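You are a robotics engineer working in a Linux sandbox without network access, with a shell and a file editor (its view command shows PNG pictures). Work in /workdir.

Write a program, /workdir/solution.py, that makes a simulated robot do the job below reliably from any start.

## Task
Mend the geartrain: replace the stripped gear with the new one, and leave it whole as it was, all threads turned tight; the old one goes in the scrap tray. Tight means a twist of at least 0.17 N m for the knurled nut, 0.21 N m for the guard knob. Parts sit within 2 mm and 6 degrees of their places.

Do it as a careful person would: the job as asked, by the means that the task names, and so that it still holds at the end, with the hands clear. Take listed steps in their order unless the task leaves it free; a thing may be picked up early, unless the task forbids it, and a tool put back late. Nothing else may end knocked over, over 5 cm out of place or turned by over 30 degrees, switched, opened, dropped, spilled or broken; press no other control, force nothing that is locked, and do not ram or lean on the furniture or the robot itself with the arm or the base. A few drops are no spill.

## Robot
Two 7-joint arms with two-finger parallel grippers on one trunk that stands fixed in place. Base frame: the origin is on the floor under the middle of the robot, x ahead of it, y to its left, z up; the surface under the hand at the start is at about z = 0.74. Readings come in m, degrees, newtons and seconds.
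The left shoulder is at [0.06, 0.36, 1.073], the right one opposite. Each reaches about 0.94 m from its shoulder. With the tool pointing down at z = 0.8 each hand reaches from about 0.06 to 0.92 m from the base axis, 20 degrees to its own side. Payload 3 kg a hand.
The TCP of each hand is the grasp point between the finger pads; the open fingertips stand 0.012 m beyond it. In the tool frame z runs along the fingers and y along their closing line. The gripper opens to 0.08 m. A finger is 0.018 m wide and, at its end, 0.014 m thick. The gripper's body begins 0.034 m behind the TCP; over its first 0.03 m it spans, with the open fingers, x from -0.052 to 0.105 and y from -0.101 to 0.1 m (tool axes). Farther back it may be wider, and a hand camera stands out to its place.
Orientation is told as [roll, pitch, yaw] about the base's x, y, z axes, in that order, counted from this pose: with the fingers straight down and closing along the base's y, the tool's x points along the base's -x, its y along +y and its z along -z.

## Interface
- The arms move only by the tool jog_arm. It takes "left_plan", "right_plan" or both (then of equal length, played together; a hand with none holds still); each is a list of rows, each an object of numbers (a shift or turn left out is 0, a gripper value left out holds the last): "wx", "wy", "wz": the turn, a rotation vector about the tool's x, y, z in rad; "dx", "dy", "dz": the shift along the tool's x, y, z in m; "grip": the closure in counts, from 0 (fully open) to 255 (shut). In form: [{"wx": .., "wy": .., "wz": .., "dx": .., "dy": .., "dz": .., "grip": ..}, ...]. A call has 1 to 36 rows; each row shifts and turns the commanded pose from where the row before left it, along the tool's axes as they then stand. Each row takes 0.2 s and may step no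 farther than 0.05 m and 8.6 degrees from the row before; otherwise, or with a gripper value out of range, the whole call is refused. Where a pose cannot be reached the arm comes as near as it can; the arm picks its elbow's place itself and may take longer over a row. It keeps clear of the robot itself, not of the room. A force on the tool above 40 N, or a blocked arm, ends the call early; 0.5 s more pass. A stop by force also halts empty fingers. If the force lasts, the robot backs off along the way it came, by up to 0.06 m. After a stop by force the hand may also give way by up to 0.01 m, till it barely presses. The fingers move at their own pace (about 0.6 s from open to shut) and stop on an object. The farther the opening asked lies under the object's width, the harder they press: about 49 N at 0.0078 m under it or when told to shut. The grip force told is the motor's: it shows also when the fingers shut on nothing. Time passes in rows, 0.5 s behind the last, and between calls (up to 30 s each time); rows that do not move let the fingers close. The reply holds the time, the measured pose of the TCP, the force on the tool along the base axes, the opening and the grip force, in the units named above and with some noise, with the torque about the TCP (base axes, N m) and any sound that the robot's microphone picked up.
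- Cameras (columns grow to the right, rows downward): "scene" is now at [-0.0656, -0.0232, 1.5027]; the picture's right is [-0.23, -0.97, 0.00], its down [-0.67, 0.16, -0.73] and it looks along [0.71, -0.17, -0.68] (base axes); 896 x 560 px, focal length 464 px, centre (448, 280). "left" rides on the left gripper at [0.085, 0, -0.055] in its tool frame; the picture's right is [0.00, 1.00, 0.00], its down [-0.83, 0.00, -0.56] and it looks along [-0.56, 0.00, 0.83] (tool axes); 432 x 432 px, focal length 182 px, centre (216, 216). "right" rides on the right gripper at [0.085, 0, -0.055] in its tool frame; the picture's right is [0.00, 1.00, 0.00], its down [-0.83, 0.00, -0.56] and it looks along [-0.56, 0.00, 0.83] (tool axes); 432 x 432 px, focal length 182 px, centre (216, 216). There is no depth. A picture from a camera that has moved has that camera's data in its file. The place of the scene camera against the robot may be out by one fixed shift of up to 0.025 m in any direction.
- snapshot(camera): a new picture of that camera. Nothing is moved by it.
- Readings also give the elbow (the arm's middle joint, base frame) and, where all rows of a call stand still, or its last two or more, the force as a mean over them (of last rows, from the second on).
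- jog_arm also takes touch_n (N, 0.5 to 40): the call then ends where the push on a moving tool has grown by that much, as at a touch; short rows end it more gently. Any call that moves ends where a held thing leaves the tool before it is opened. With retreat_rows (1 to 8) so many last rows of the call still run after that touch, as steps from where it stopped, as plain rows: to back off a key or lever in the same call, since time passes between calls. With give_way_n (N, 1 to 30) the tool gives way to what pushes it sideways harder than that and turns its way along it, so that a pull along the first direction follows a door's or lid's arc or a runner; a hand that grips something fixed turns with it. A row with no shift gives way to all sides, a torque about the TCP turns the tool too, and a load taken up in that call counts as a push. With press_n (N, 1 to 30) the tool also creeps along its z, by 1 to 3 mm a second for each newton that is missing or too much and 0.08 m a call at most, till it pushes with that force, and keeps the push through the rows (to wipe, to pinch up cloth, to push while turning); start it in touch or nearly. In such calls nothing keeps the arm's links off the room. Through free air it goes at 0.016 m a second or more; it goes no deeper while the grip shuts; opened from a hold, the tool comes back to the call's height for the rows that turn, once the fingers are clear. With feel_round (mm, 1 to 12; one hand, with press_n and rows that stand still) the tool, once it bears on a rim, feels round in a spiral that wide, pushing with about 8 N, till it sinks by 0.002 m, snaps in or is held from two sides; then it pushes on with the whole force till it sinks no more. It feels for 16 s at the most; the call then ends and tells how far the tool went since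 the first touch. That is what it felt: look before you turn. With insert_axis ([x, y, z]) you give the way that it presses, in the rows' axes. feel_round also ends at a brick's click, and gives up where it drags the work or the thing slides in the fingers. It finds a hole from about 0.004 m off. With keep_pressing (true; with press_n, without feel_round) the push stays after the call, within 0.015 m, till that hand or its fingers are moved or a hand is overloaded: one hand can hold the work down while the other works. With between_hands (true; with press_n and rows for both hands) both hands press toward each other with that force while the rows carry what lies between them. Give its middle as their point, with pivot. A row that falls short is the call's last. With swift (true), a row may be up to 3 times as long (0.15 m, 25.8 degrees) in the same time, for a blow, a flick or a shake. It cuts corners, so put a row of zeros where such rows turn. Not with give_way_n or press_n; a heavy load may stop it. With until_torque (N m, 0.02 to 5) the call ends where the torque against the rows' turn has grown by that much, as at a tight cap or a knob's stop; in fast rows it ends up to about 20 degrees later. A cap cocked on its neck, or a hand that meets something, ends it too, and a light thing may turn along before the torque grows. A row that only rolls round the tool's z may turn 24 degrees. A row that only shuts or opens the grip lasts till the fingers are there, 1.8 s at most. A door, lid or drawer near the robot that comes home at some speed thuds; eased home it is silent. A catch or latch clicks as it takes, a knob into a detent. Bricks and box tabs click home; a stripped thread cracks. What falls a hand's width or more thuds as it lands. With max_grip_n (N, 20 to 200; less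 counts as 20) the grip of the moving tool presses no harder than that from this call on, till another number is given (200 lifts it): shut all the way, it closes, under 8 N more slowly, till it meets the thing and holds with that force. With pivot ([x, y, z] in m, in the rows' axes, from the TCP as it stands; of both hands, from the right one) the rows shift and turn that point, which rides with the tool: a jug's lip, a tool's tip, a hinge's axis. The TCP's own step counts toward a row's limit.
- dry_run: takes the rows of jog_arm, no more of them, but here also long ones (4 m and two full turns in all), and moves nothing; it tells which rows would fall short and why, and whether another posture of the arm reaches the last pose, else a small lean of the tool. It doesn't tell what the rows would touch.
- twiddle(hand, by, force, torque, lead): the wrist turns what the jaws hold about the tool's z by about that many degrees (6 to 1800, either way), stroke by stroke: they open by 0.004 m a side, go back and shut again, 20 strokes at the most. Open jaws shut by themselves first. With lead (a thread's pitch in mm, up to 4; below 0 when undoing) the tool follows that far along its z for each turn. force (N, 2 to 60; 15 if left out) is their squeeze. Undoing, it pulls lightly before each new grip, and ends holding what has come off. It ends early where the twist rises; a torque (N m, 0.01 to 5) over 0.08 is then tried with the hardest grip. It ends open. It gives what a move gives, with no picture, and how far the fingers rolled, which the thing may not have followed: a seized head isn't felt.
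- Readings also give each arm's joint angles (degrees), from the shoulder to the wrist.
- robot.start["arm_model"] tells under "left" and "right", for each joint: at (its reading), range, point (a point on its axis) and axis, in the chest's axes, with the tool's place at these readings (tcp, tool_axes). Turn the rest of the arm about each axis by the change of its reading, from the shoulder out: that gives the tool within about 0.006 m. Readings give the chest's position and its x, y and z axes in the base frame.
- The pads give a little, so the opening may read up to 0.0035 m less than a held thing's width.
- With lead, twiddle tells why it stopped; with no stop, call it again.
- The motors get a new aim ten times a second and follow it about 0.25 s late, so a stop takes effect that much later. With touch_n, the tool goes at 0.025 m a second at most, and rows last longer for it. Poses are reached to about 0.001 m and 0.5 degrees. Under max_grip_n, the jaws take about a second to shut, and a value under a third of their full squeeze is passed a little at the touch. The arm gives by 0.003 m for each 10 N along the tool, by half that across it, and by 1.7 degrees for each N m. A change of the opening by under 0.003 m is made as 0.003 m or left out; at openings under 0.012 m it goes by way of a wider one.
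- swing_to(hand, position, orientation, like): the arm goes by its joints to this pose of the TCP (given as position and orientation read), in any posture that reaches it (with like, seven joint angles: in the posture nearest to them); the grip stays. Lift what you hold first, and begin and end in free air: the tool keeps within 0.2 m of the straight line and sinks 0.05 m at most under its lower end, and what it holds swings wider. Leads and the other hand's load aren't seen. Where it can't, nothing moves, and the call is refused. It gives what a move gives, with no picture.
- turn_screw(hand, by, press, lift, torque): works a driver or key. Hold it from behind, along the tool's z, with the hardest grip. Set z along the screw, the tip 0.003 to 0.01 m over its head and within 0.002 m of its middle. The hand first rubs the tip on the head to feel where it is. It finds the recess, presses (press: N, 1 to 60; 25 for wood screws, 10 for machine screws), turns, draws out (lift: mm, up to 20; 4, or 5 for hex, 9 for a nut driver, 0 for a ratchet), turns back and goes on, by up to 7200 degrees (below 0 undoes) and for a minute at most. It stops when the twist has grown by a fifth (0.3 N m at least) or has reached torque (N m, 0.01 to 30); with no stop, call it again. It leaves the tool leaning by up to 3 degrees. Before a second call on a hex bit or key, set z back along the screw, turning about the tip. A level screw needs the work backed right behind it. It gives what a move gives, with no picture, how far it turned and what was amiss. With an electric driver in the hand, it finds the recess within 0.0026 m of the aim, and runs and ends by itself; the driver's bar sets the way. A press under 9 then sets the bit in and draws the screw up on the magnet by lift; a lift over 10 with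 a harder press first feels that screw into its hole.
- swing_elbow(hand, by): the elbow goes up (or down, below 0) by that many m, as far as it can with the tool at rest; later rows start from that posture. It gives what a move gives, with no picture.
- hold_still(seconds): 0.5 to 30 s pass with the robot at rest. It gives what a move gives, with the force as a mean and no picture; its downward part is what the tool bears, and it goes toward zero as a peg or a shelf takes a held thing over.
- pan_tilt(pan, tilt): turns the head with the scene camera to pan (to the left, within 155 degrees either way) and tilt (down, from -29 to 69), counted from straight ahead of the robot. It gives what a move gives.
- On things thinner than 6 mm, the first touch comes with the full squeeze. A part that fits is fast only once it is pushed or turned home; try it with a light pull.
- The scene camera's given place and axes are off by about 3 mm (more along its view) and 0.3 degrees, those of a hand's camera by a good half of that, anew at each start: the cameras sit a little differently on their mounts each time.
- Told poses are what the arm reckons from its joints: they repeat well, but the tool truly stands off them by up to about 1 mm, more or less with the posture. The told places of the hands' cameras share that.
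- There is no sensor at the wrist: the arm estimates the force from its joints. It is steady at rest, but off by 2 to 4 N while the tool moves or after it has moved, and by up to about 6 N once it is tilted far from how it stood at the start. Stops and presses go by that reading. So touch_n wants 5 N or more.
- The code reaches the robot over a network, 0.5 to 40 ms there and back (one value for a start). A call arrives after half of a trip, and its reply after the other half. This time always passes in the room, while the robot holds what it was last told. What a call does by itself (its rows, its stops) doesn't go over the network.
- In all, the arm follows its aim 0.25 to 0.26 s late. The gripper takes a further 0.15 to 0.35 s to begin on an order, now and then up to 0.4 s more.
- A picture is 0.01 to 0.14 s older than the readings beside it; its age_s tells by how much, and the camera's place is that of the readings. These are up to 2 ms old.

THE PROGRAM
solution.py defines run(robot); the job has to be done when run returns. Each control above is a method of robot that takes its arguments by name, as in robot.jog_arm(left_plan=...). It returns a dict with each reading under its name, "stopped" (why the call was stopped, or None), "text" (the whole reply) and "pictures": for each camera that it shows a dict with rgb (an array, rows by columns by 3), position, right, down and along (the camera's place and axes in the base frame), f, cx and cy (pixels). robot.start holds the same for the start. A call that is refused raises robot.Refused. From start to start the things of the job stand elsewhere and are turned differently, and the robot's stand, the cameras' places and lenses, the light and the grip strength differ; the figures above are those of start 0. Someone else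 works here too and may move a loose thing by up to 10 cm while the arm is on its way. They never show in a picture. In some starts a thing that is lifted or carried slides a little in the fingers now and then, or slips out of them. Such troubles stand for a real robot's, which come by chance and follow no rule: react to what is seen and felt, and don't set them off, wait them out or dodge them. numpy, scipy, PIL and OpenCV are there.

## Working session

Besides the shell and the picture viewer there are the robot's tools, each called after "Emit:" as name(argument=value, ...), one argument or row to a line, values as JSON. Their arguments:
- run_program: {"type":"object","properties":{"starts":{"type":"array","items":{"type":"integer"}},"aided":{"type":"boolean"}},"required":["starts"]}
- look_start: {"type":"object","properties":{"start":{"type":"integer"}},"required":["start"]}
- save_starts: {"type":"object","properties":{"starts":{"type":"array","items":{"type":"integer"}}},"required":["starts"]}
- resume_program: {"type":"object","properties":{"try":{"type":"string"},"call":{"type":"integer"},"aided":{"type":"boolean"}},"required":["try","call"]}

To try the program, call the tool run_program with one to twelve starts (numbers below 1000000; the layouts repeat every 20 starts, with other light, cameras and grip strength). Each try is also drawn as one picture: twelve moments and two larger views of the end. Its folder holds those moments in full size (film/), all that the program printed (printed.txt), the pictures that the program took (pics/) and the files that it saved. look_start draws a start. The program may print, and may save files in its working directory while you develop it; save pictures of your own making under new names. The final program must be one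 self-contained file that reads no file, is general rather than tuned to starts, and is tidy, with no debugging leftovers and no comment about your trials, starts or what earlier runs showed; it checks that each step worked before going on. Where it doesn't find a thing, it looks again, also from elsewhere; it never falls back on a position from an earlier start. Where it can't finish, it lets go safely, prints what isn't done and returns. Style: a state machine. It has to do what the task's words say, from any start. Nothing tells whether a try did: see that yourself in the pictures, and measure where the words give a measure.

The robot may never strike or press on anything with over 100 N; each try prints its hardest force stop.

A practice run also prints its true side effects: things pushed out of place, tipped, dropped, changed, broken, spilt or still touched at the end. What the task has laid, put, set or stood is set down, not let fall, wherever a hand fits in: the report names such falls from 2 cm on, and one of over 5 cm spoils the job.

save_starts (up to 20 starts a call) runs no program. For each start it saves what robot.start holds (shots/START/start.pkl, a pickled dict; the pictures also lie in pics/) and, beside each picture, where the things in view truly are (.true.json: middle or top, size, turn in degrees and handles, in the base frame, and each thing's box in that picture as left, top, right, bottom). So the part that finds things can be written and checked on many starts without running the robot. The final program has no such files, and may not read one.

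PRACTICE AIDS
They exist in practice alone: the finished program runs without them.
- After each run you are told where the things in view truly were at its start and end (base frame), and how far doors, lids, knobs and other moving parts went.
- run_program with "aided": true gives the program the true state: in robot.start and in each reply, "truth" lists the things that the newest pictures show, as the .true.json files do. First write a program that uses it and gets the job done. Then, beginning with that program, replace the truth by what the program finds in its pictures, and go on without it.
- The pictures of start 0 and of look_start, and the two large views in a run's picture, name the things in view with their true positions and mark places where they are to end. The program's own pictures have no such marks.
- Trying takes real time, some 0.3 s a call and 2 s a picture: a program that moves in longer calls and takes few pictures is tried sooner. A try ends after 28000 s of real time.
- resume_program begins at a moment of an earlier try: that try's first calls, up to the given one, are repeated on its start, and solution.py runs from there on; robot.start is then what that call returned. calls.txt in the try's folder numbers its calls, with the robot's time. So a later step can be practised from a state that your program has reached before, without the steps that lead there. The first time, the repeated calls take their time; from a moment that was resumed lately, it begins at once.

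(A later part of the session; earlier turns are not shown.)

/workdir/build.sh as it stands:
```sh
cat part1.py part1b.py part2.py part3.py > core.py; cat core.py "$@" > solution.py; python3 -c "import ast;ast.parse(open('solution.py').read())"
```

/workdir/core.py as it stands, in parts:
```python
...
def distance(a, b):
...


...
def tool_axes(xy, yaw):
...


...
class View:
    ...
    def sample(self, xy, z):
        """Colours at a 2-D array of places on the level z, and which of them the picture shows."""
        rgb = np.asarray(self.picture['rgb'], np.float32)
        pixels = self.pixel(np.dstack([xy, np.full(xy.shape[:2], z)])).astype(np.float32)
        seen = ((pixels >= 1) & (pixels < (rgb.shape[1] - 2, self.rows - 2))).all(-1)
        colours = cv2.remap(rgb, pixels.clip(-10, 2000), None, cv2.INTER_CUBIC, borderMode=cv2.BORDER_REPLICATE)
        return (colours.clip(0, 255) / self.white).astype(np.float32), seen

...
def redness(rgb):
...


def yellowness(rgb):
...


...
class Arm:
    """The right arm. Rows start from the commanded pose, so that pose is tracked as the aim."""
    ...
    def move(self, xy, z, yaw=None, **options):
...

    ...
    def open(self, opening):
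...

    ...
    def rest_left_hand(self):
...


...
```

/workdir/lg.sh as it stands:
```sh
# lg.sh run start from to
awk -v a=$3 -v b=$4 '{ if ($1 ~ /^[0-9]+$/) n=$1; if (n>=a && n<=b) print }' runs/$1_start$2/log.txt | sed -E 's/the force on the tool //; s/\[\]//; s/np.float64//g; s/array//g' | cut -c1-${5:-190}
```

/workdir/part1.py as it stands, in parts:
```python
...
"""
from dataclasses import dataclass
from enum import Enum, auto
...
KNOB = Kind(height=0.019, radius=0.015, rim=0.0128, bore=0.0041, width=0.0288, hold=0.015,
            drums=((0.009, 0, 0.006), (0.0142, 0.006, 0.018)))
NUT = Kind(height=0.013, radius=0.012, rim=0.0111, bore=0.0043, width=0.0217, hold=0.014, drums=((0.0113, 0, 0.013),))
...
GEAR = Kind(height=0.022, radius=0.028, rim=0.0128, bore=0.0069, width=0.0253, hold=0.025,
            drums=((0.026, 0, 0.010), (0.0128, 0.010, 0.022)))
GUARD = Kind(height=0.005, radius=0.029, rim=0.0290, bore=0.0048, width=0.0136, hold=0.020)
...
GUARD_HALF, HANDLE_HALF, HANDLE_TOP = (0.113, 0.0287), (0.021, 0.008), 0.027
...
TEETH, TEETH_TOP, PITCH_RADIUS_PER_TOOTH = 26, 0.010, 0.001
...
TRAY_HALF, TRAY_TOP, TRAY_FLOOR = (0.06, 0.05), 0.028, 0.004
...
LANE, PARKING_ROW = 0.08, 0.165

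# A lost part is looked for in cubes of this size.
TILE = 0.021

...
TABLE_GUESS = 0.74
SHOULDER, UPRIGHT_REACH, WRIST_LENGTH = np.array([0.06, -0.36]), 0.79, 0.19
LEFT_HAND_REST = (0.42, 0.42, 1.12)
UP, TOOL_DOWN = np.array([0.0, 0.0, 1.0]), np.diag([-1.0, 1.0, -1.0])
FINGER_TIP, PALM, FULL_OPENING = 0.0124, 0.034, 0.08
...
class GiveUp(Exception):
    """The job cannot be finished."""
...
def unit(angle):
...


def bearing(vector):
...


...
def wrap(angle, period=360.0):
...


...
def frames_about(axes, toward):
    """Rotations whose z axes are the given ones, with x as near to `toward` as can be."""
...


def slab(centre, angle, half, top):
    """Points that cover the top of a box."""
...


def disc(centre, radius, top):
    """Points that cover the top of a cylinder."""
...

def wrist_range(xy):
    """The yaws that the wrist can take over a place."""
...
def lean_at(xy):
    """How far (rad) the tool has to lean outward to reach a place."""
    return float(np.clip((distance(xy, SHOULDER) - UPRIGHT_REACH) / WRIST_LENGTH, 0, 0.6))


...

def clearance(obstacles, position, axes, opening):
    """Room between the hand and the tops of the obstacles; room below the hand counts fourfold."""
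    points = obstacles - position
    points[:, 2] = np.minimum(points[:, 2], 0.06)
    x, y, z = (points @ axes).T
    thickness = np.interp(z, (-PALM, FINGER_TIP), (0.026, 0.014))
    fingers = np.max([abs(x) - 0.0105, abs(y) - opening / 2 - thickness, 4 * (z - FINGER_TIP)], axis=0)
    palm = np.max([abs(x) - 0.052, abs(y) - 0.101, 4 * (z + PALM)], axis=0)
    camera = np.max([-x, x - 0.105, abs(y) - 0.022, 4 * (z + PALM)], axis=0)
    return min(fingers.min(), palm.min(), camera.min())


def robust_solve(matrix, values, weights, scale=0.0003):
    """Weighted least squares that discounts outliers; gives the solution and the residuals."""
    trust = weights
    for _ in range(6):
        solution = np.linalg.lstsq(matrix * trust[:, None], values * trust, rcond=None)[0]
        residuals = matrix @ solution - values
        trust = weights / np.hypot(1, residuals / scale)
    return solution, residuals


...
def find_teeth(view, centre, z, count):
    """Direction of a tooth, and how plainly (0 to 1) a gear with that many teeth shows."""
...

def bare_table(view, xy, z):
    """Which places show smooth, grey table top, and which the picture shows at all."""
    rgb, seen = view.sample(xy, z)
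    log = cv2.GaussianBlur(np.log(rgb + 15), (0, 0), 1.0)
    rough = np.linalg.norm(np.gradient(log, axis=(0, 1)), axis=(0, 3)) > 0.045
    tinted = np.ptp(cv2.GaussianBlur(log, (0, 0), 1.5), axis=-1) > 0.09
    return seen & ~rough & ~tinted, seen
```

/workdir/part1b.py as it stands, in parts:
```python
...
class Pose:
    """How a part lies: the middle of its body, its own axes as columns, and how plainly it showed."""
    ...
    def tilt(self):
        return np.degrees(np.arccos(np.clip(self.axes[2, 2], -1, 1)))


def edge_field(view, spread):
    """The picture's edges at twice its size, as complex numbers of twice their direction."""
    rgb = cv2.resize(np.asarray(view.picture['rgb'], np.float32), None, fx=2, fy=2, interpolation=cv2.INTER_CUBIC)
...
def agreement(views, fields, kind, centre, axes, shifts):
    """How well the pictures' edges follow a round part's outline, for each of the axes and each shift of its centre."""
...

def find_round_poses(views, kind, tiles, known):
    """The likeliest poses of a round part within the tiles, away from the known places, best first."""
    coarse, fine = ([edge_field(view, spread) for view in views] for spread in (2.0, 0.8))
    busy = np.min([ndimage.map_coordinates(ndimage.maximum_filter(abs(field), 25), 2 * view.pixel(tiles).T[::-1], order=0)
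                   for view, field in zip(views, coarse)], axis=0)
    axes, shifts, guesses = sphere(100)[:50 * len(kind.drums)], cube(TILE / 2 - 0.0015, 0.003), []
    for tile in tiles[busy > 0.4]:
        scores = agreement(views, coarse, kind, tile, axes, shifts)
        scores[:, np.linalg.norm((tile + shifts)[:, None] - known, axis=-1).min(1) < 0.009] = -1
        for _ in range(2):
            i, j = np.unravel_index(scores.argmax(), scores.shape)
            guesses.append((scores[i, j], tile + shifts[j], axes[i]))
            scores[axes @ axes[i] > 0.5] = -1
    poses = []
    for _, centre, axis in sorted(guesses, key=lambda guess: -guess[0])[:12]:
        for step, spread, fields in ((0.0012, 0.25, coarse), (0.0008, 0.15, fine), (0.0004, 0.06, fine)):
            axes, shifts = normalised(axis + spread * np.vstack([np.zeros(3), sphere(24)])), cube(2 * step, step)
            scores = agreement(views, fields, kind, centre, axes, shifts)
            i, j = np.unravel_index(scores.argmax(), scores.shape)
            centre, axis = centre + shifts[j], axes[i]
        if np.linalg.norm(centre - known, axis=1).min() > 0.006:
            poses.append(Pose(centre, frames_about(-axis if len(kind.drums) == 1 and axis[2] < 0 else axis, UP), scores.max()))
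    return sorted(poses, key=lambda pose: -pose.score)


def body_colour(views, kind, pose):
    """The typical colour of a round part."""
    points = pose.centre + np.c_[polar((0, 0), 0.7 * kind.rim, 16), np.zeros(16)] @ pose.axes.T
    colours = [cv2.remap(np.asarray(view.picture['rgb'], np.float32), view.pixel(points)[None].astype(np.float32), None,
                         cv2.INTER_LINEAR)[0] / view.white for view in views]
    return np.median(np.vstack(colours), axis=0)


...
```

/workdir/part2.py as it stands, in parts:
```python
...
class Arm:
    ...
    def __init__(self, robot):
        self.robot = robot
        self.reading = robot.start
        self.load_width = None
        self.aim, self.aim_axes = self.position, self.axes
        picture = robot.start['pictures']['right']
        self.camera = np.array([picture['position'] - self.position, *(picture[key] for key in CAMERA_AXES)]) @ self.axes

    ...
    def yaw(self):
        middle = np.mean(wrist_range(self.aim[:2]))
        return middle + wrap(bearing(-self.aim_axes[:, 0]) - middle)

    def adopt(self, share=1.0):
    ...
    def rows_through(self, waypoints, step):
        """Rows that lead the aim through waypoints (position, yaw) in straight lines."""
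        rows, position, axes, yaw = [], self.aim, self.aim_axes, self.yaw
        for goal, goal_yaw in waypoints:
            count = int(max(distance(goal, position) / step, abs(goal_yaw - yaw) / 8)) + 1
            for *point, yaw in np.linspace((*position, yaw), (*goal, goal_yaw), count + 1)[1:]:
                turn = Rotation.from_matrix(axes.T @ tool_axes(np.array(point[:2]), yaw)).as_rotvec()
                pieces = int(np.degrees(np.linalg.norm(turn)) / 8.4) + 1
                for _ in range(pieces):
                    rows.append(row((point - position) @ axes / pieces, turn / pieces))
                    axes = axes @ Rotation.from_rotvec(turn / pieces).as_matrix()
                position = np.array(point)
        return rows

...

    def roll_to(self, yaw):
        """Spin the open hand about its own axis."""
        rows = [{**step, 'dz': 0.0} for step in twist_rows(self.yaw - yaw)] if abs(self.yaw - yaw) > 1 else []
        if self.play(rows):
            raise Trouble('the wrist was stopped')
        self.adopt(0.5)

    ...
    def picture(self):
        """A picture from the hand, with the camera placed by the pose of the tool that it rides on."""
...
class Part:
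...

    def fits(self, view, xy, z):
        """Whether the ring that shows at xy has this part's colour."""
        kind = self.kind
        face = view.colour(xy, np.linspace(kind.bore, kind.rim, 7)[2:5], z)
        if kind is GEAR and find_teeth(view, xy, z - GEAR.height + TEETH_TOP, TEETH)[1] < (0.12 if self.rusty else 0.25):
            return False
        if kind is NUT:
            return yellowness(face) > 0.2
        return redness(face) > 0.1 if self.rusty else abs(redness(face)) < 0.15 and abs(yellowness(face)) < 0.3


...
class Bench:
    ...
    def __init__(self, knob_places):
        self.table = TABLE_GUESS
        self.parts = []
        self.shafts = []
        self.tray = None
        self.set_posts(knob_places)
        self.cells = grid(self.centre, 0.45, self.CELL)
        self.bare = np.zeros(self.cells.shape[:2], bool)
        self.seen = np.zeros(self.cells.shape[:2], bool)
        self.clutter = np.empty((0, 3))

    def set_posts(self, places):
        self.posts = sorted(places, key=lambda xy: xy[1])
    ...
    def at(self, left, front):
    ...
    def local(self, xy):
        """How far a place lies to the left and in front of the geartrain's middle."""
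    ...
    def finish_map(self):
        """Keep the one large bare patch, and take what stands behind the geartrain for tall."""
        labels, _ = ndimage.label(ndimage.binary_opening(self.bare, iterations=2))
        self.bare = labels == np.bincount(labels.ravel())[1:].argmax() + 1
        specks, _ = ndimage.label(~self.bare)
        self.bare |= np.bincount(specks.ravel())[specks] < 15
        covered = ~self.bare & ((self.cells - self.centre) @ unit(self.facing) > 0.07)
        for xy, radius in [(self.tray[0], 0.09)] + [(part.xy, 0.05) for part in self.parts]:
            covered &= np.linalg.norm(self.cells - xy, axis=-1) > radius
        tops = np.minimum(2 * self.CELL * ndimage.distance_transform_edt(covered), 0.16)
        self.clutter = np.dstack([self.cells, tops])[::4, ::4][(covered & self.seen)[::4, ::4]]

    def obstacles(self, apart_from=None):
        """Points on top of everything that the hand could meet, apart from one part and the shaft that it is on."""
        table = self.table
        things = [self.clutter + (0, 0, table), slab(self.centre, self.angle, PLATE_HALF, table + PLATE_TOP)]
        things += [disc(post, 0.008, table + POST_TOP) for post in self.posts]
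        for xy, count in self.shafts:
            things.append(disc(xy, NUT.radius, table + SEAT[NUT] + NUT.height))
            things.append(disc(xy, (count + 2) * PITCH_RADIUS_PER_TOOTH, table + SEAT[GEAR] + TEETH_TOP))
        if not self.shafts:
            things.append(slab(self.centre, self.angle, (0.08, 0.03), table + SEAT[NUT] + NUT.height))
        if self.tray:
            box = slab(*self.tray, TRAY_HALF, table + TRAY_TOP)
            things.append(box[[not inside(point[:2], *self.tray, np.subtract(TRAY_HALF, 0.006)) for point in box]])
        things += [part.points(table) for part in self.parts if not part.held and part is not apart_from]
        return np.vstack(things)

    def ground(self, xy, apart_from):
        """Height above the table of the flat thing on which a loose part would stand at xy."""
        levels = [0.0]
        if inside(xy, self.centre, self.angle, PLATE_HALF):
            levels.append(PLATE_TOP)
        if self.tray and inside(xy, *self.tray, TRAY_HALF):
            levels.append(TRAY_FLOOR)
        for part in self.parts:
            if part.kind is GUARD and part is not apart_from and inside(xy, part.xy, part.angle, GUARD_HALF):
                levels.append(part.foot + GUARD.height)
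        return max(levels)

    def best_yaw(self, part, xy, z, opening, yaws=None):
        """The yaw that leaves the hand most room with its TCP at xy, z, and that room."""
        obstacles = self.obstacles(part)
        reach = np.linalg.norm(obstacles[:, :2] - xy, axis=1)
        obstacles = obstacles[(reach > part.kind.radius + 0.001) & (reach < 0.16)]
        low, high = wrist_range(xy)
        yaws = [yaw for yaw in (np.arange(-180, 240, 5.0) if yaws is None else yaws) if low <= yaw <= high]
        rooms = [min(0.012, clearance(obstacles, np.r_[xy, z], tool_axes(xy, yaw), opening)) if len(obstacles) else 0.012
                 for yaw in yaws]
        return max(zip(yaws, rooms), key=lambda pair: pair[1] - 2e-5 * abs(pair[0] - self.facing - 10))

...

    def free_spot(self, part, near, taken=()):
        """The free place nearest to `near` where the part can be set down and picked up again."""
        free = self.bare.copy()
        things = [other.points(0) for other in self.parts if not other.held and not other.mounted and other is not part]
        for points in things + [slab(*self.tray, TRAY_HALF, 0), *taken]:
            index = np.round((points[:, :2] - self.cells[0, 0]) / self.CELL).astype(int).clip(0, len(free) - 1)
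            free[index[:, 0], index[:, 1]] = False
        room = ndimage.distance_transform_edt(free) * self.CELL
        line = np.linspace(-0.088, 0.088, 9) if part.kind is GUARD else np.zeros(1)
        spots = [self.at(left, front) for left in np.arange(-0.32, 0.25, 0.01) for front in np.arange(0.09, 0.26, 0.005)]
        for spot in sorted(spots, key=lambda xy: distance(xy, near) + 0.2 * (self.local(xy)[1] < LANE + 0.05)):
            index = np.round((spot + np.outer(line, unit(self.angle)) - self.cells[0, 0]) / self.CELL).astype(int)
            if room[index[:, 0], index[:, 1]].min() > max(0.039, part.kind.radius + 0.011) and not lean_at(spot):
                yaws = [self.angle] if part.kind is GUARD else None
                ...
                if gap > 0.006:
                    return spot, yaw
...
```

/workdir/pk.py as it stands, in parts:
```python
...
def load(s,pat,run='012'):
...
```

```bash
cd /workdir && cat > w6.py <<'EOF'
from core import *
import pickle
R=pickle.load(open('w5.pkl','rb'))
def kn(n): return n.split()[-1]
print('time',np.mean([o[1] for r in R for o in r['out']]).round(1))
for k in ('knob','nut','collar','gear'):
    good=[];bad=[];bg=[];conf=[]
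    for r in R:
        c=np.array(r['t']['centre']);ps=[o[2] for o in r['out'] if kn(o[0])==k][0]
        def row(p): return (round(p[2],2),round(float(redness(p[3])),2),round(float(yellowness(p[3])),2),int(p[3].mean()))
        if kn(r['name'])==k:
            tt=r['t']['tilt'];tt=min(tt,180-tt) if k in('nut','collar') else tt
            if ps and distance(ps[0][0],c)<.003 and abs(np.degrees(np.arccos(ps[0][1][2,2]))-tt)<12: good.append(row(ps[0])+(r['name'][0],))
            else: bad.append((r['s'],r['name'],tt,c[2],ps and (round(distance(ps[0][0],c)*1e3),row(ps[0]))))
        else:
            conf+=[row(p)+(r['name'],) for p in ps if distance(p[0],c)<.015][:1]
        bg+=[row(p)+(int((p[0][2]-.74)*1e3),) for p in ps if distance(p[0],c)>.015][:1]
    f=lambda L:' '.join(str(x).replace('np.float64','').replace('np.float32','').replace(' ','') for x in L)
    print('==',k,len(good));print('good',f(sorted(good)));print('bad',f(bad));print('bg',f(sorted(bg)[::-1][:10]));print('conf',f(sorted(conf)[::-1][:8]))
EOF
python3 w6.py
```

```text
time 2.2
== knob 16
good ((0.5),0.01,-0.01,45,'l') ((0.51),-0.06,0.17,30,'l') ((0.52),0.02,-0.04,36,'r') ((0.57),0.02,0.05,35,'r') ((0.62),0.02,-0.04,43,'l') ((0.62),0.04,-0.02,32,'r') ((0.63),0.06,-0.05,32,'l') ((0.64),0.04,0.0,26,'r') ((0.66),0.02,-0.04,28,'l') ((0.68),0.02,-0.05,36,'r') ((0.68),0.03,-0.03,30,'l') ((0.69),0.02,-0.04,38,'l') ((0.69),0.04,-0.03,28,'r') ((0.69),0.04,-0.03,40,'l') ((0.7),-0.0,-0.05,37,'r') ((0.71),0.02,-0.06,27,'l')
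bad (2,'rightknob',0,(0.83),(96,((0.43),-0.2,-0.1,97))) (4,'rightknob',0,(0.83),(85,((0.39),-0.21,-0.11,94))) (4,'leftknob',180,(0.749),[]) (12,'rightknob',0,(0.829),(83,((0.4),-0.26,-0.12,105)))
bg ((0.45),0.07,0.46,80,0) ((0.44),-0.17,-0.04,95,6) ((0.43),0.28,1.27,107,12) ((0.43),0.02,-0.05,48,-1) ((0.43),0.01,-0.02,30,1) ((0.43),-0.08,0.01,101,2) ((0.43),-0.19,-0.04,88,5) ((0.43),-0.2,-0.1,97,5) ((0.42),-0.08,0.03,82,4) ((0.42),-0.15,-0.02,91,0)
conf ((0.56),0.23,0.58,62,'nut') ((0.53),0.22,0.55,55,'nut') ((0.52),0.03,-0.02,124,'collar') ((0.51),0.22,0.57,46,'nut') ((0.51),0.21,0.6,80,'nut') ((0.5),0.29,0.09,64,'strippedgear') ((0.5),0.21,0.6,57,'nut') ((0.49),0.31,0.08,51,'strippedgear')
== nut 11
good ((0.65),0.3,0.65,67,'n') ((0.68),0.24,0.68,77,'n') ((0.72),0.24,0.59,75,'n') ((0.72),0.29,0.68,80,'n') ((0.77),0.23,0.56,86,'n') ((0.81),0.26,0.6,68,'n') ((0.83),0.23,0.59,99,'n') ((0.83),0.24,0.66,49,'n') ((0.86),0.23,0.63,65,'n') ((0.87),0.28,0.64,61,'n') ((0.88),0.26,0.61,68,'n')
bad 
bg ((0.49),0.3,0.07,54,22) ((0.47),0.3,0.07,62,35) ((0.46),0.28,1.18,114,12) ((0.45),0.27,1.13,133,15) ((0.45),0.06,0.02,112,0) ((0.44),0.32,1.3,80,13) ((0.44),0.28,0.2,69,5) ((0.44),-0.07,0.13,90,7) ((0.44),-0.22,-0.11,99,5) ((0.43),0.14,0.52,73,3)
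conf ((0.71),0.02,-0.04,143,'collar') ((0.71),0.01,-0.06,151,'collar') ((0.7),0.02,-0.05,103,'collar') ((0.66),0.0,-0.06,129,'collar') ((0.63),0.03,-0.01,153,'collar') ((0.61),0.01,-0.06,142,'collar') ((0.6),0.02,-0.04,111,'collar') ((0.58),0.33,0.08,54,'strippedgear')
== collar 11
good ((0.58),0.01,-0.02,73,'c') ((0.6),-0.0,-0.02,82,'c') ((0.67),0.02,-0.03,97,'c') ((0.68),0.13,0.08,188,'c') ((0.71),0.03,-0.03,126,'c') ((0.76),0.02,-0.03,161,'c') ((0.76),0.02,-0.03,174,'c') ((0.77),0.03,-0.03,177,'c') ((0.8),0.03,-0.04,174,'c') ((0.8),0.03,-0.03,110,'c') ((0.81),0.03,-0.03,159,'c')
bad 
bg ((0.54),0.26,0.08,72,21) ((0.52),0.19,0.56,123,13) ((0.5),0.29,0.08,71,37) ((0.47),0.28,0.07,59,33) ((0.45),0.31,0.06,59,34) ((0.45),0.29,0.06,42,23) ((0.45),0.02,0.28,49,35) ((0.45),-0.13,-0.1,95,7) ((0.44),0.28,0.05,48,23) ((0.44),0.04,0.02,45,31)
conf ((0.83),0.26,0.62,72,'nut') ((0.81),0.24,0.56,121,'nut') ((0.8),0.25,0.59,76,'nut') ((0.8),0.24,0.58,75,'nut') ((0.79),0.26,0.59,73,'nut') ((0.74),0.24,0.63,56,'nut') ((0.74),0.23,0.58,108,'nut') ((0.58),0.1,0.13,30,'leftknob')
== gear 17
good ((0.34),0.04,0.0,67,'n') ((0.41),0.3,0.09,57,'s') ((0.42),0.31,0.11,34,'s') ((0.44),0.04,-0.0,79,'n') ((0.49),0.06,-0.0,85,'n') ((0.49),0.29,0.09,39,'s') ((0.49),0.34,0.1,29,'s') ((0.49),0.35,0.09,20,'s') ((0.5),0.03,-0.02,87,'n') ((0.52),0.01,-0.01,77,'n') ((0.54),0.33,0.07,34,'s') ((0.54),0.33,0.12,24,'s') ((0.56),0.05,-0.02,91,'n') ((0.56),0.31,0.1,45,'s') ((0.57),0.32,0.11,47,'s') ((0.59),0.34,0.11,36,'s') ((0.62),0.03,-0.03,90,'n')
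bad (14,'newgear',90,(0.784),(66,((0.39),0.0,-0.02,118))) (15,'newgear',61,(0.786),(59,((0.32),-0.18,-0.09,69)))
bg ((0.43),-0.17,-0.03,92,6) ((0.42),-0.14,-0.09,99,11) ((0.41),-0.02,0.1,78,-1) ((0.4),-0.2,-0.06,89,5) ((0.39),0.0,-0.02,118,21) ((0.39),-0.22,-0.09,83,16) ((0.38),-0.01,-0.03,132,5) ((0.38),-0.19,-0.03,86,2) ((0.37),0.13,0.15,85,0) ((0.37),-0.19,-0.08,99,28)
conf ((0.42),0.19,0.51,45,'nut') ((0.4),0.01,-0.03,102,'collar') ((0.39),0.23,0.49,56,'nut') ((0.39),0.2,0.52,75,'nut') ((0.39),0.19,0.51,71,'nut') ((0.38),0.03,-0.05,131,'collar') ((0.37),0.05,-0.02,32,'rightknob') ((0.37),-0.1,-0.08,69,'collar')
```

```bash
cd /workdir && cat > ex8.py <<'EOF'

def run(robot):
    import time
    arm=Arm(robot);arm.rest_left_hand();F=open('dry.txt','w')
    print(robot.start['arm_model']['right'] if 0 else [j['range'] for j in robot.start['arm_model']['right']['joints']] if 'joints' in robot.start['arm_model']['right'] else str(robot.start['arm_model']['right'])[:300])
    shown=0
    for xy in ((0.64,-0.15),(0.55,0.1),(0.57,-0.45),(0.75,-0.05)):
        xy=np.array(xy);low,high=wrist_range(xy);print(xy,round(low),round(high))
        arm.move(xy,0.92,low)
        for yaw in np.linspace(low,high,8):
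            arm.move(xy,0.92,yaw);out=''
            for pitch in (-35,-20,20,35,50,60):
                D=arm.aim_axes@Rotation.from_euler('y',pitch,degrees=True).as_matrix()
                r=robot.dry_run(right_plan=[row(turn=(0,np.radians(pitch),0)),row(np.array([0,0,-.16])@D)])
                print(xy,yaw,pitch,r,file=F)
                if shown<1: print({k:str(v)[:300] for k,v in r.items()});shown+=1
                out+=' %d:%s'%(pitch,'X' if 'short' in r['text'] else '.')
            print(round(yaw),out)
EOF
sh build.sh ex8.py
```

```text
(no output)
```

Emit:
run_program(
  starts=[0],
  aided=true,
)

```text
start 0: the program ran to its end; ended at 67 s after 229 calls; force stops 0; side effects: none; picture: runs/015_start0/film.png
truly, at the start (base frame, m): small gear middle [0.665, -0.176, 0.771], turned -90.0 degrees; thrust collar middle [0.665, -0.176, 0.786], turned -90.0 degrees; new gear middle [0.634, -0.514, 0.751], turned -119.0 degrees; thrust collar middle [0.665, -0.222, 0.786], turned -90.0 degrees; large gear middle [0.665, -0.276, 0.771], turned -90.0 degrees; thrust collar middle [0.665, -0.276, 0.786], turned -90.0 degrees; gear guard middle [0.665, -0.23, 0.828], turned -90.0 degrees; knurled nut middle [0.665, -0.176, 0.797], turned -90.0 degrees; knurled nut middle [0.665, -0.222, 0.797], turned -90.0 degrees; knurled nut middle [0.665, -0.276, 0.797], turned -90.0 degrees; guard knob middle [0.665, -0.134, 0.829], turned -90.0 degrees; guard knob middle [0.665, -0.326, 0.829], turned -90.0 degrees; stripped gear middle [0.665, -0.222, 0.771], turned -90.0 degrees; scrap tray top [0.67, 0.03, 0.744], turned -90.0 degrees; gear leaflet middle [0.874, -0.005, 0.873], turned -95.0 degrees; scrap tray middle [0.67, 0.03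, 0.754], turned -90.0 degrees
truly, at the end (base frame, m): small gear middle [0.665, -0.176, 0.771], turned -90.0 degrees; thrust collar middle [0.665, -0.176, 0.786], turned -90.0 degrees; new gear middle [0.634, -0.514, 0.751], turned -119.0 degrees; thrust collar middle [0.665, -0.222, 0.786], turned -90.0 degrees; large gear middle [0.665, -0.276, 0.771], turned -90.0 degrees; thrust collar middle [0.665, -0.276, 0.786], turned -90.0 degrees; gear guard middle [0.665, -0.23, 0.828], turned -90.0 degrees; knurled nut middle [0.665, -0.176, 0.797], turned -90.0 degrees; knurled nut middle [0.665, -0.222, 0.797], turned -90.0 degrees; knurled nut middle [0.665, -0.276, 0.797], turned -90.0 degrees; guard knob middle [0.665, -0.134, 0.829], turned -90.0 degrees; guard knob middle [0.665, -0.326, 0.829], turned -90.0 degrees; stripped gear middle [0.665, -0.222, 0.771], turned -90.0 degrees; scrap tray top [0.67, 0.03, 0.744], turned -90.0 degrees; gear leaflet middle [0.874, -0.005, 0.873], turned -95.0 degrees; scrap tray middle [0.67, 0.03, 0.754], turned -90.0 degrees
{'at': [-4.64, -5.37, 0.96, 125.85, 0.1, 59.5, -3.72], 'range': [[-164.0, 164.0], [-99.0, 99.0], [-164.0, 164.0], [6.0, 174.0], [-164.0, 164.0], [-33.0, 179.0], [-209.0, 119.0]], 'point': [[0.06, -0.36, 0.0], [0.06, -0.36, 0.0], [0.0305, -0.3576, 0.3146], [0.1125, -0.3629, 0.3223], [0.4845, -0.387, 
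[ 0.64 -0.15] -60 160
{'stopped': 'None', 'text': 'every row is in reach', 'every row is in reach': '', 'truth': "[{'name': 'small gear', 'centre': [0.665, -0.176, 0.771], 'size': [0.044, 0.044, 0.022], 'yaw': -90.0, 'tilt': 0, 'foot_top_z': [0.76, 0.782]}, {'name': 'thrust collar', 'centre': [0.665, -0.176, 0.786], 'size': [0.024, 0.024, 0.008], 'yaw': -90.0, 'tilt': 0, 'foot_top_z': [0.782, 0.79]}, {'name': '", 'pictures': '{}'}
-60  -35:. -20:. 20:. 35:. 50:. 60:.
-29  -35:. -20:. 20:. 35:. 50:. 60:.
3  -35:. -20:. 20:. 35:. 50:. 60:X
34  -35:. -20:. 20:. 35:. 50:X 60:X
66  -35:. -20:. 20:. 35:. 50:. 60:.
97  -35:. -20:. 20:. 35:. 50:. 60:.
128  -35:. -20:. 20:. 35:. 50:. 60:.
160  -35:. -20:. 20:. 35:. 50:. 60:.
[0.55 0.1 ] -37 183
-37  -35:. -20:. 20:. 35:. 50:. 60:.
-5  -35:. -20:. 20:. 35:. 50:X 60:X
26  -35:. -20:. 20:. 35:. 50:X 60:X
57  -35:. -20:. 20:. 35:. 50:X 60:X
89  -35:. -20:. 20:. 35:. 50:X 60:X
120  -35:. -20:. 20:. 35:. 50:. 60:.
152  -35:. -20:. 20:. 35:. 50:. 60:.
183  -35:. -20:. 20:. 35:. 50:. 60:.
[ 0.57 -0.45] -90 130
-90  -35:. -20:. 20:. 35:. 50:. 60:.
-59  -35:. -20:. 20:. 35:. 50:. 60:.
-27  -35:. -20:. 20:. 35:. 50:. 60:.
4  -35:. -20:. 20:. 35:. 50:. 60:.
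36  -35:. -20:. 20:. 35:. 50:. 60:.
67  -35:. -20:. 20:. 35:. 50:. 60:.
99  -35:. -20:. 20:. 35:. 50:. 60:.
130  -35:. -20:. 20:. 35:. 50:. 60:.
[ 0.75 -0.05] -56 164
-56  -35:. -20:. 20:. 35:. 50:X 60:X
-24  -35:. -20:. 20:X 35:X 50:X 60:X
7  -35:. -20:. 20:X 35:X 50:X 60:X
38  -35:. -20:. 20:X 35:X 50:X 60:X
70  -35:. -20:. 20:X 35:X 50:X 60:X
101  -35:. -20:. 20:. 35:. 50:X 60:X
133  -35:X -20:. 20:. 35:. 50:. 60:.
164  -35:X -20:X 20:. 35:. 50:. 60:.
```

```bash
cd /workdir && cat > w7.py <<'EOF'
from core import *
import re
L=[]
for l in open('runs/015_start0/dry.txt'):
    m=re.match(r"\[\s*(\S+)\s+(\S+?)\s*\] (\S+) (\S+) .*?'text': (['\"].*?['\"]), ",l);xy=np.array([float(m[1]),float(m[2])]);yaw=float(m[3]);p=float(m[4])
    D=tool_axes(xy,yaw)@Rotation.from_euler('y',p,degrees=True).as_matrix()
    L.append((xy,D,'short' in m[5],m[5]))
print([l[3] for l in L if l[2]][0][:400])
for W in (.17,.19,.21,.23,.25):
    d=np.array([distance(np.r_[xy,.76]-W*D[:,2],(.06,-.36,1.073)) for xy,D,_,_ in L]);b=np.array([l[2] for l in L])
    print(W,np.sort(d[~b])[-3:].round(3),np.sort(d[b])[:3].round(3))
EOF
python3 w7.py
```

```text
'right hand would fall short: row 1, 2 (row 1: the arm is stretched; short by 0.001 m and 8.0 degrees; no clear posture reaches the last pose from here; it does with the tool turned by [12.0, -21.0, -18.0] degrees about the base axes)'
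0.17 [0.792 0.798 0.803] [0.771 0.791 0.792]
0.19 [0.794 0.798 0.803] [0.782 0.799 0.804]
0.21 [0.8   0.802 0.804] [0.794 0.808 0.813]
0.23 [0.806 0.809 0.81 ] [0.806 0.816 0.817]
0.25 [0.816 0.817 0.819] [0.818 0.819 0.821]
```

```bash
cd /workdir && mkdir -p bak && cp part*.py bak/ && python3 - <<'EOF'
import re
def sub(s,a,b,n=1):
    assert s.count(a)>=1,a
    return s.replace(a,b) if n==0 else s.replace(a,b,n)
s=open('part1.py').read()
s=sub(s,'''def clearance(obstacles, position, axes, opening):
    """Room between the hand and the tops of the obstacles; room below the hand counts fourfold."""
    points = obstacles - position
    points[:, 2] = np.minimum(points[:, 2], 0.06)
    x, y, z = (points @ axes).T
''','''def pitched(axes, angle):
    """Tool axes turned about the closing line; above 0 the side without the camera goes down."""
    return axes @ Rotation.from_euler('y', angle, degrees=True).as_matrix()


def yaw_over(xy, axes):
    middle = np.mean(wrist_range(xy))
    return middle + wrap(bearing(-axes[:, 0]) - middle)


def hand_depth(axes, opening):
    """How far the hand reaches below its TCP, with a margin under its body."""
    boxes = np.array([(0.009, opening / 2 + 0.014, FINGER_TIP), (0.052, 0.101, 0.004 - PALM), (0.105, 0.022, 0.004 - PALM)])
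    corners = np.vstack([boxes * (1, side, 1) for side in (1, -1)] + [boxes[:2] * (-1, side, 1) for side in (1, -1)])
    return -(corners @ axes[2]).min()


def clearance(obstacles, position, axes, opening, width=0.0):
    """Room between obstacle points and the hand, whose fingers close to `width`; room ahead of it counts fourfold."""
    x, y, z = ((obstacles - position) @ axes).T
''')
s=sub(s,'''    palm = np.max([abs(x) - 0.052''','''    fingers[abs(y) < width / 2] = np.inf
    palm = np.max([abs(x) - 0.052''')
s=sub(s,'''def robust_solve(''','''def body_points(kind):
    """Points on a part's edges, about the middle of its body."""
    if kind is GUARD:
        faces = [slab((0, 0), 0, half, z) for half, z in ((GUARD_HALF, 0), (GUARD_HALF, GUARD.height), (HANDLE_HALF, HANDLE_TOP))]
    else:
        faces = [disc((0, 0), radius, z) for radius, *ends in kind.drums for z in ends]
    return np.vstack(faces) - kind.height / 2 * UP


def robust_solve(''')
s=sub(s,"SHOULDER, UPRIGHT_REACH, WRIST_LENGTH = np.array([0.06, -0.36]), 0.79, 0.19",
 "SHOULDER, SHOULDER_HEIGHT = np.array([0.06, -0.36]), 1.073\nREACH, WRIST_LENGTH = 0.79, 0.23")
s=sub(s,"(distance(xy, SHOULDER) - UPRIGHT_REACH) / WRIST_LENGTH","(distance(xy, SHOULDER) - REACH) / 0.19")
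s=sub(s,'''def bare_table(view, xy, z):
    """Which places show smooth, grey table top, and which the picture shows at all."""''','''def large_patches(mask, least):
    labels, _ = ndimage.label(mask)
    return mask & (np.bincount(labels.ravel())[labels] >= least)


def bare_table(view, xy, z):
    """Which places show smooth, grey table top, and which the picture shows at all."""''')
open('part1.py','w').write(s)

s=open('part1b.py').read()
s=sub(s,'''def find_round_poses(views, kind, tiles, known):
    """The likeliest poses of a round part within the tiles, away from the known places, best first."""''','''def find_round_poses(views, kind, tiles, known, table):
    """The likeliest poses of a round part within the tiles, above the table and off the known places, best first."""''')
s=sub(s,'''    for tile in tiles[busy > 0.4]:
        scores = agreement(views, coarse, kind, tile, axes, shifts)
''','''    depths = -(frames_about(axes, UP)[:, 2] @ body_points(kind).T).min(1)
    for tile in tiles[busy > 0.4]:
        scores = agreement(views, coarse, kind, tile, axes, shifts)
        scores[depths[:, None] > tile[2] + shifts[:, 2] - table + 0.004] = -1
''')
s=sub(s,"key=lambda guess: -guess[0])[:12]","key=lambda guess: -guess[0])[:30]")
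s=sub(s,'''def body_colour(views, kind, pose):
    """The typical colour of a round part."""''','''def body_colour(views, kind, pose):
    """The typical colour of a round part, and its brightness against the pictures as a whole."""''')
s=sub(s,'''    return np.median(np.vstack(colours), axis=0)
''','''    colour = np.median(np.vstack(colours), axis=0)
    return colour, colour.mean() / np.median([view.picture['rgb'][:view.rows] for view in views])
''')
s+='''

def grips(kind, pose):
    """The ways to grip a part between faces that stand about upright: (middle, closing line, width)."""
    along, across, axis = pose.axes.T
    if kind is GUARD:
        handle = pose.centre + HANDLE_TOP / 2 * axis
        ways = [(handle, across, 2 * HANDLE_HALF[1]), (handle, along, 2 * HANDLE_HALF[0])]
    else:
        level = bearing(np.cross(axis, UP) @ pose.axes)
        ways = [(pose.centre + (bottom + top - kind.height) / 2 * axis, pose.axes[:, :2] @ unit(level + turn), 2 * radius)
                for radius, bottom, top in kind.drums if radius > 0.01 for turn in range(0, 180, 10)]
        ways.append((pose.centre, axis, kind.height))
    return [(middle, side * line, width) for middle, line, width in ways for side in (1, -1) if abs(line[2]) < 0.45]


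def releases(kind, held):
    """Ways to let go of a part that lies in the hand as `held`: (cost, pitch, height of the TCP), best first.

    The part is to end upright or near enough to settle so; the hand's body limits how low a tilted hand can go.
    """
    points, ways = held.centre + body_points(kind) @ held.axes.T, []
    for pitch in range(-35, 61, 5):
        axes = pitched(TOOL_DOWN, pitch)
        tilt = Pose(held.centre, axes @ held.axes).tilt
        depth = -(points @ axes[2]).min()
        fall = max(0.0, hand_depth(axes, 0) + 0.001 - depth)
        if fall < 0.012:
            ways.append((max(tilt - 25, 0) + 0.3 * tilt + 600 * fall + 0.05 * abs(pitch), pitch, depth + fall))
    return sorted(ways)
'''
open('part1b.py','w').write(s)

s=open('part2.py').read()
s=sub(s,"        self.aim, self.aim_axes = self.position, self.axes\n","        self.aim, self.aim_axes = self.position, self.axes\n        self.kept_axes = None\n")
s=sub(s,'''        middle = np.mean(wrist_range(self.aim[:2]))
        return middle + wrap(bearing(-self.aim_axes[:, 0]) - middle)
''','''        return yaw_over(self.aim[:2], self.aim_axes)
''')
s=sub(s,'''                turn = Rotation.from_matrix(axes.T @ tool_axes(np.array(point[:2]), yaw)).as_rotvec()
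''','''                wanted = tool_axes(np.array(point[:2]), yaw) if self.kept_axes is None else self.kept_axes
                turn = Rotation.from_matrix(axes.T @ wanted).as_rotvec()
''')
s=sub(s,'''    def roll_to(self, yaw):''','''    def keep_axes(self, axes):
        """Turn on the spot to these axes and keep them in the moves that follow; None sets the tool upright again."""
        self.kept_axes = axes
        self.move(self.aim[:2], self.aim[2])

    def roll_to(self, yaw):''')
s=sub(s,'''    def fits(self, view, xy, z):
        """Whether the ring that shows at xy has this part's colour."""
        kind = self.kind
        face = view.colour(xy, np.linspace(kind.bore, kind.rim, 7)[2:5], z)
        if kind is GEAR and find_teeth(view, xy, z - GEAR.height + TEETH_TOP, TEETH)[1] < (0.12 if self.rusty else 0.25):
            return False
        if kind is NUT:
            return yellowness(face) > 0.2
        return redness(face) > 0.1 if self.rusty else abs(redness(face)) < 0.15 and abs(yellowness(face)) < 0.3
''','''    def pose(self, table):
        axes = Rotation.from_euler('z', self.angle, degrees=True).as_matrix()
        return Pose(np.r_[self.xy, table + self.foot + self.kind.height / 2], axes)

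    def has_colour(self, rgb):
        if self.kind is NUT:
            return yellowness(rgb) > 0.2
        return redness(rgb) > 0.1 and yellowness(rgb) < 0.4 if self.rusty else abs(redness(rgb)) < 0.15 and abs(yellowness(rgb)) < 0.3

    def fits_ring(self, view, xy, z):
        """Whether the ring that shows at xy can be this part's top face."""
        kind = self.kind
        if kind is GEAR and find_teeth(view, xy, z - GEAR.height + TEETH_TOP, TEETH)[1] < (0.12 if self.rusty else 0.25):
            return False
        return self.has_colour(view.colour(xy, np.linspace(kind.bore, kind.rim, 7)[2:5], z))

    def fits_pose(self, views, pose):
        """Whether the body that shows in that pose can be this part: the knobs are black, collar and new gear bright."""
        colour, brightness = body_colour(views, self.kind, pose)
        return self.has_colour(colour) and (self.kind is NUT or self.rusty or (brightness < 0.42) == (self.kind is KNOB))
''')
s=sub(s,'''        self.clutter = np.empty((0, 3))
''','''        self.clutter = np.empty((0, 3))
        self.strays = np.empty((0, 2))
''')
s=sub(s,'''        specks, _ = ndimage.label(~self.bare)
        self.bare |= np.bincount(specks.ravel())[specks] < 15
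''','''        by_gear = np.linalg.norm(self.cells - self.parts[-1].xy, axis=-1) < 0.06
        self.bare = ~large_patches(~self.bare, np.where(by_gear, 1800, 15))
''')
a=s.index("    def ground(self, xy, apart_from):");b=s.index("    def best_yaw(")
s=s[:a]+'''    def highest(self, places, reach, apart_from):
        """The top of the highest thing within reach of the places."""
        obstacles = self.obstacles(apart_from)
        near = np.linalg.norm(obstacles[:, None, :2] - places, axis=-1).min(1) < reach
        return np.max(obstacles[near, 2], initial=self.table)

    def known_middles(self, apart_from):
        """Places at which round things other than the given part stand."""
        middles = [part.pose(self.table).centre for part in self.parts if part.kind is not GUARD and part is not apart_from]
        shafts = [xy for xy, _ in self.shafts] or [self.at(left, 0) for left in np.arange(-0.07, 0.07, 0.007)]
        return np.array(middles + [np.r_[xy, self.table + z] for xy in shafts + self.posts for z in np.arange(0.024, 0.06, 0.005)])

    def suspects(self, views, part):
        """Places where a lost round part may lie: first what newly covers the table, then the things on it."""
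        shown = [bare_table(view, self.cells, self.table) for view in views]
        covered = np.sum([seen for _, seen in shown], axis=0) >= 2
        covered &= self.bare & ~np.any([large_patches(bare, 750) for bare, _ in shown], axis=0)
        loose = [other for other in self.parts if other is not part and not other.mounted]
        covered &= self.room_about([other.points(0) for other in loose] + [slab(*self.tray, TRAY_HALF, 0)]) > 0.008
        self.strays = self.cells[large_patches(ndimage.binary_opening(covered, np.ones((3, 3))), 20)]
        places, left = [], self.strays
        while len(left):
            first = left[np.linalg.norm(left - part.xy, axis=1).argmin()]
            places.append(left[np.linalg.norm(left - first, axis=1) < 0.05].mean(0))
            left = left[np.linalg.norm(left - places[-1], axis=1) > 0.04]
        things = [self.at(aside, 0) for aside in (-0.09, 0, 0.09)] + [self.tray[0]]
        things += [other.xy + aside * unit(other.angle) for other in loose
                   for aside in ((-0.08, 0, 0.08) if other.kind is GUARD else (0,))]
        ranked = [(distance(xy, part.xy) + 0.12 * (k >= len(places)), xy) for k, xy in enumerate(places + things)]
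        return [xy for rank, xy in sorted(ranked, key=lambda pair: pair[0]) if rank < 0.3]

    def room_about(self, things, free=None):
        """For each cell, how far it lies from the points of the things, and from cells that are not free."""
        free = np.ones_like(self.bare) if free is None else free.copy()
        for points in things:
            index = np.round((points[:, :2] - self.cells[0, 0]) / self.CELL).astype(int).clip(0, len(free) - 1)
            free[index[:, 0], index[:, 1]] = False
        return ndimage.distance_transform_edt(free) * self.CELL

'''+s[b:]
s=sub(s,'''        obstacles = obstacles[(reach > part.kind.radius + 0.001) & (reach < 0.16)]
''','''        obstacles = np.minimum(obstacles[(reach > part.kind.radius + 0.001) & (reach < 0.16)], (np.inf, np.inf, z + 0.06))
''')
s=sub(s,'''        things += [part.points(table) for part in self.parts if not part.held and part is not apart_from]
''','''        things += [part.points(table) for part in self.parts if not part.held and part is not apart_from]
        things.append(np.c_[self.strays, np.full(len(self.strays), table + GEAR.height)])
''')
a=s.index("    def free_spot(")
s=s[:a]+'''    def free_spots(self, part, near, taken, margin):
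        """Places with that much bare table round the part, from which it can be picked up again: (xy, yaw), nearest first."""
        loose = [other.points(0) for other in self.parts if not other.held and not other.mounted and other is not part]
        room = self.room_about(loose + [slab(*self.tray, TRAY_HALF, 0), self.strays, *taken], self.bare)
        line = np.linspace(-0.088, 0.088, 9) if part.kind is GUARD else np.zeros(1)
        spots = [self.at(left, front) for left in np.arange(-0.32, 0.25, 0.01) for front in np.arange(0.09, 0.26, 0.005)]
        for spot in sorted(spots, key=lambda xy: distance(xy, near) + 0.2 * (self.local(xy)[1] < LANE + 0.05)):
            index = np.round((spot + np.outer(line, unit(self.angle)) - self.cells[0, 0]) / self.CELL).astype(int)
            if room[index[:, 0], index[:, 1]].min() > margin and not lean_at(spot):
                yaws = [self.angle] if part.kind is GUARD else None
                yaw, gap = self.best_yaw(part, spot, self.table + part.kind.hold, part.kind.width + 0.022, yaws)
                if gap > 0.006:
                    yield spot, yaw

    def free_spot(self, part, near, taken=()):
        for spot in self.free_spots(part, near, taken, 0.039):
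            return spot
        raise GiveUp(f'there is no free place for the {part.name}')

    def columns(self, xy, apart_from):
        """The obstacles round xy, with points down their sides, for a hand that comes at a slant."""
        tops = self.obstacles(apart_from)
        reach = np.linalg.norm(tops[:, :2] - xy, axis=1)
        points = np.vstack([tops[reach < 0.25]] + [tops[reach < 0.08] - depth * UP for depth in np.arange(0.012, 0.1, 0.012)])
        return points[points[:, 2] > self.table]

    def in_reach(self, position, axes):
        """Whether the arm can take the pose without leaning toward what stands behind the geartrain."""
        wrist, (low, high) = position - WRIST_LENGTH * axes[:, 2], wrist_range(position[:2])
        return (low <= yaw_over(position[:2], axes) <= high and distance(wrist, (*SHOULDER, SHOULDER_HEIGHT)) < REACH + 0.01
                and self.local(wrist[:2])[1] > min(-0.08, self.local(position[:2])[1] - 0.01))

    def plan_grip(self, part, pose, failed):
        """A grip (position, axes, width) that clears the things round the part and lets it be stood up best."""
        obstacles = np.vstack([self.columns(pose.centre[:2], part), pose.centre + body_points(part.kind) @ pose.axes.T])
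        choices = []
        for middle, line, width in grips(part.kind, pose):
            down = frames_about(line, -UP)[:, 0]
            for pitch in range(-35, 56, 5):
                axes = pitched(np.c_[np.cross(line, down), line, down], pitch)
                ways = self.in_reach(middle, axes) and releases(part.kind, pose.seen_from(middle - 0.006 * axes[:, 2], axes))
                if not ways:
                    continue
                cost = ways[0][0] + 0.15 * abs(pitch) + 30 * abs(line[2]) + 25 * sum(np.trace(axes.T @ other) > 2.9 for other in failed)
                lowest = self.table + 0.001 + hand_depth(axes, width + GRIP_ROOM)
                for aside, back in itertools.product((0, -0.004, 0.004), (0, 0.004, 0.007, 0.0098)):
                    position = middle + axes @ (aside, 0, -back)
                    if position[2] > lowest:
                        choices.append((cost + 1500 * abs(aside) + 1e5 * back ** 2, position, axes, width))
        best, best_cost = None, np.inf
        for cost, position, axes, width in sorted(choices, key=lambda choice: choice[0]):
            if cost > best_cost:
                break
            room = clearance(obstacles, position, axes, width + GRIP_ROOM, width + 0.002)
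            cost += 8000 * max(0.0, 0.005 - room)
            if room > -0.002 and cost < best_cost:
                best, best_cost = (position, axes, width), cost
        if best is None:
            raise GiveUp(f'the {part.name} lies where the fingers cannot get at it')
        return best

    def plan_release(self, part, held, near, taken):
        """Position and axes with which to let go of a part that lies in the hand as `held`."""
        for (_, pitch, height), margin in itertools.product(releases(part.kind, held), (0.065, 0.039)):
            for spot, _ in itertools.islice(self.free_spots(part, near, taken, margin), 0, 60, 6):
                obstacles, choices = self.columns(spot, part), []
                for yaw in self.angle + np.arange(-180, 180, 15):
                    axes = pitched(tool_axes(spot, yaw), pitch)
                    position = np.r_[spot - (axes @ held.centre)[:2], self.table + height]
                    in_line = part.kind is not GUARD or abs((axes @ held.axes)[:2, 0] @ unit(self.facing)) < 0.14
                    if in_line and self.in_reach(position, axes):
                        choices.append((clearance(obstacles, position, axes, FULL_OPENING), position, axes))
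                room, position, axes = max(choices, key=lambda choice: choice[0], default=(0, None, None))
                if room > 0.008:
                    return position, axes
        raise GiveUp(f'there is no room to stand the {part.name} up')
'''
open('part2.py','w').write(s)
s=open('part1b.py').read()
s=sub(s,'''        return np.degrees(np.arccos(np.clip(self.axes[2, 2], -1, 1)))
''','''        return np.degrees(np.arccos(np.clip(self.axes[2, 2], -1, 1)))

    def seen_from(self, position, axes):
        return Pose((self.centre - position) @ axes, axes.T @ self.axes)
''')
open('part1b.py','w').write(s)
s=open('part1.py').read()
s=sub(s,"from dataclasses import dataclass","import itertools\nfrom dataclasses import dataclass")
s=sub(s,"# A lost part is looked for in cubes of this size.\nTILE = 0.021","# A lost part is looked for in cubes of the size TILE, and taken with the fingers GRIP_ROOM wider than it is.\nTILE, GRIP_ROOM = 0.021, 0.014")
open('part1.py','w').write(s)
EOF
grep -n "spot_part\|ground(\|find_rings\|ring_near" part3.py
```

```text
112:    def ring_near(self, view, kind, xy, z, reach=0.008):
113:        rings = find_rings(view, kind, xy, z, reach)
116:    def spot_part(self, view, part, reach):
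125:            for score, xy in find_rings(view, part.kind, part.xy, z, reach):
127:                supported = reach <= 0.05 or bench.ground(xy, part) == foot
140:        found = self.spot_part(view, part, 0.02)
176:        xy = self.ring_near(view, part.kind, expected[:2], expected[2], 0.014)
225:                    rings = find_rings(view, KNOB, guess, z, 0.16)
247:            sightings += filter(None, [self.spot_part(view, gear, 0.22)])
286:                found = self.ring_near(view, KNOB, knob.xy, z, 0.012)
310:        nuts = [fit_ring(view, NUT, xy, z) for score, xy in find_rings(view, NUT, bench.centre, z, 0.08)
320:            sightings.append(self.ring_near(self.look(), NUT, rough, z, 0.004))
358:                found = self.spot_part(view, part, 0.2)
476:            found = self.ring_near(view, GEAR, bench.tray[0], self.top(gear, TRAY_FLOOR), 0.04)
579:        found = self.ring_near(self.look(), part.kind, part.home, self.top(part, SEAT[part.kind]))
598:            if self.ring_near(view, KNOB, knob.home, self.top(knob), 0.003) is None:
```

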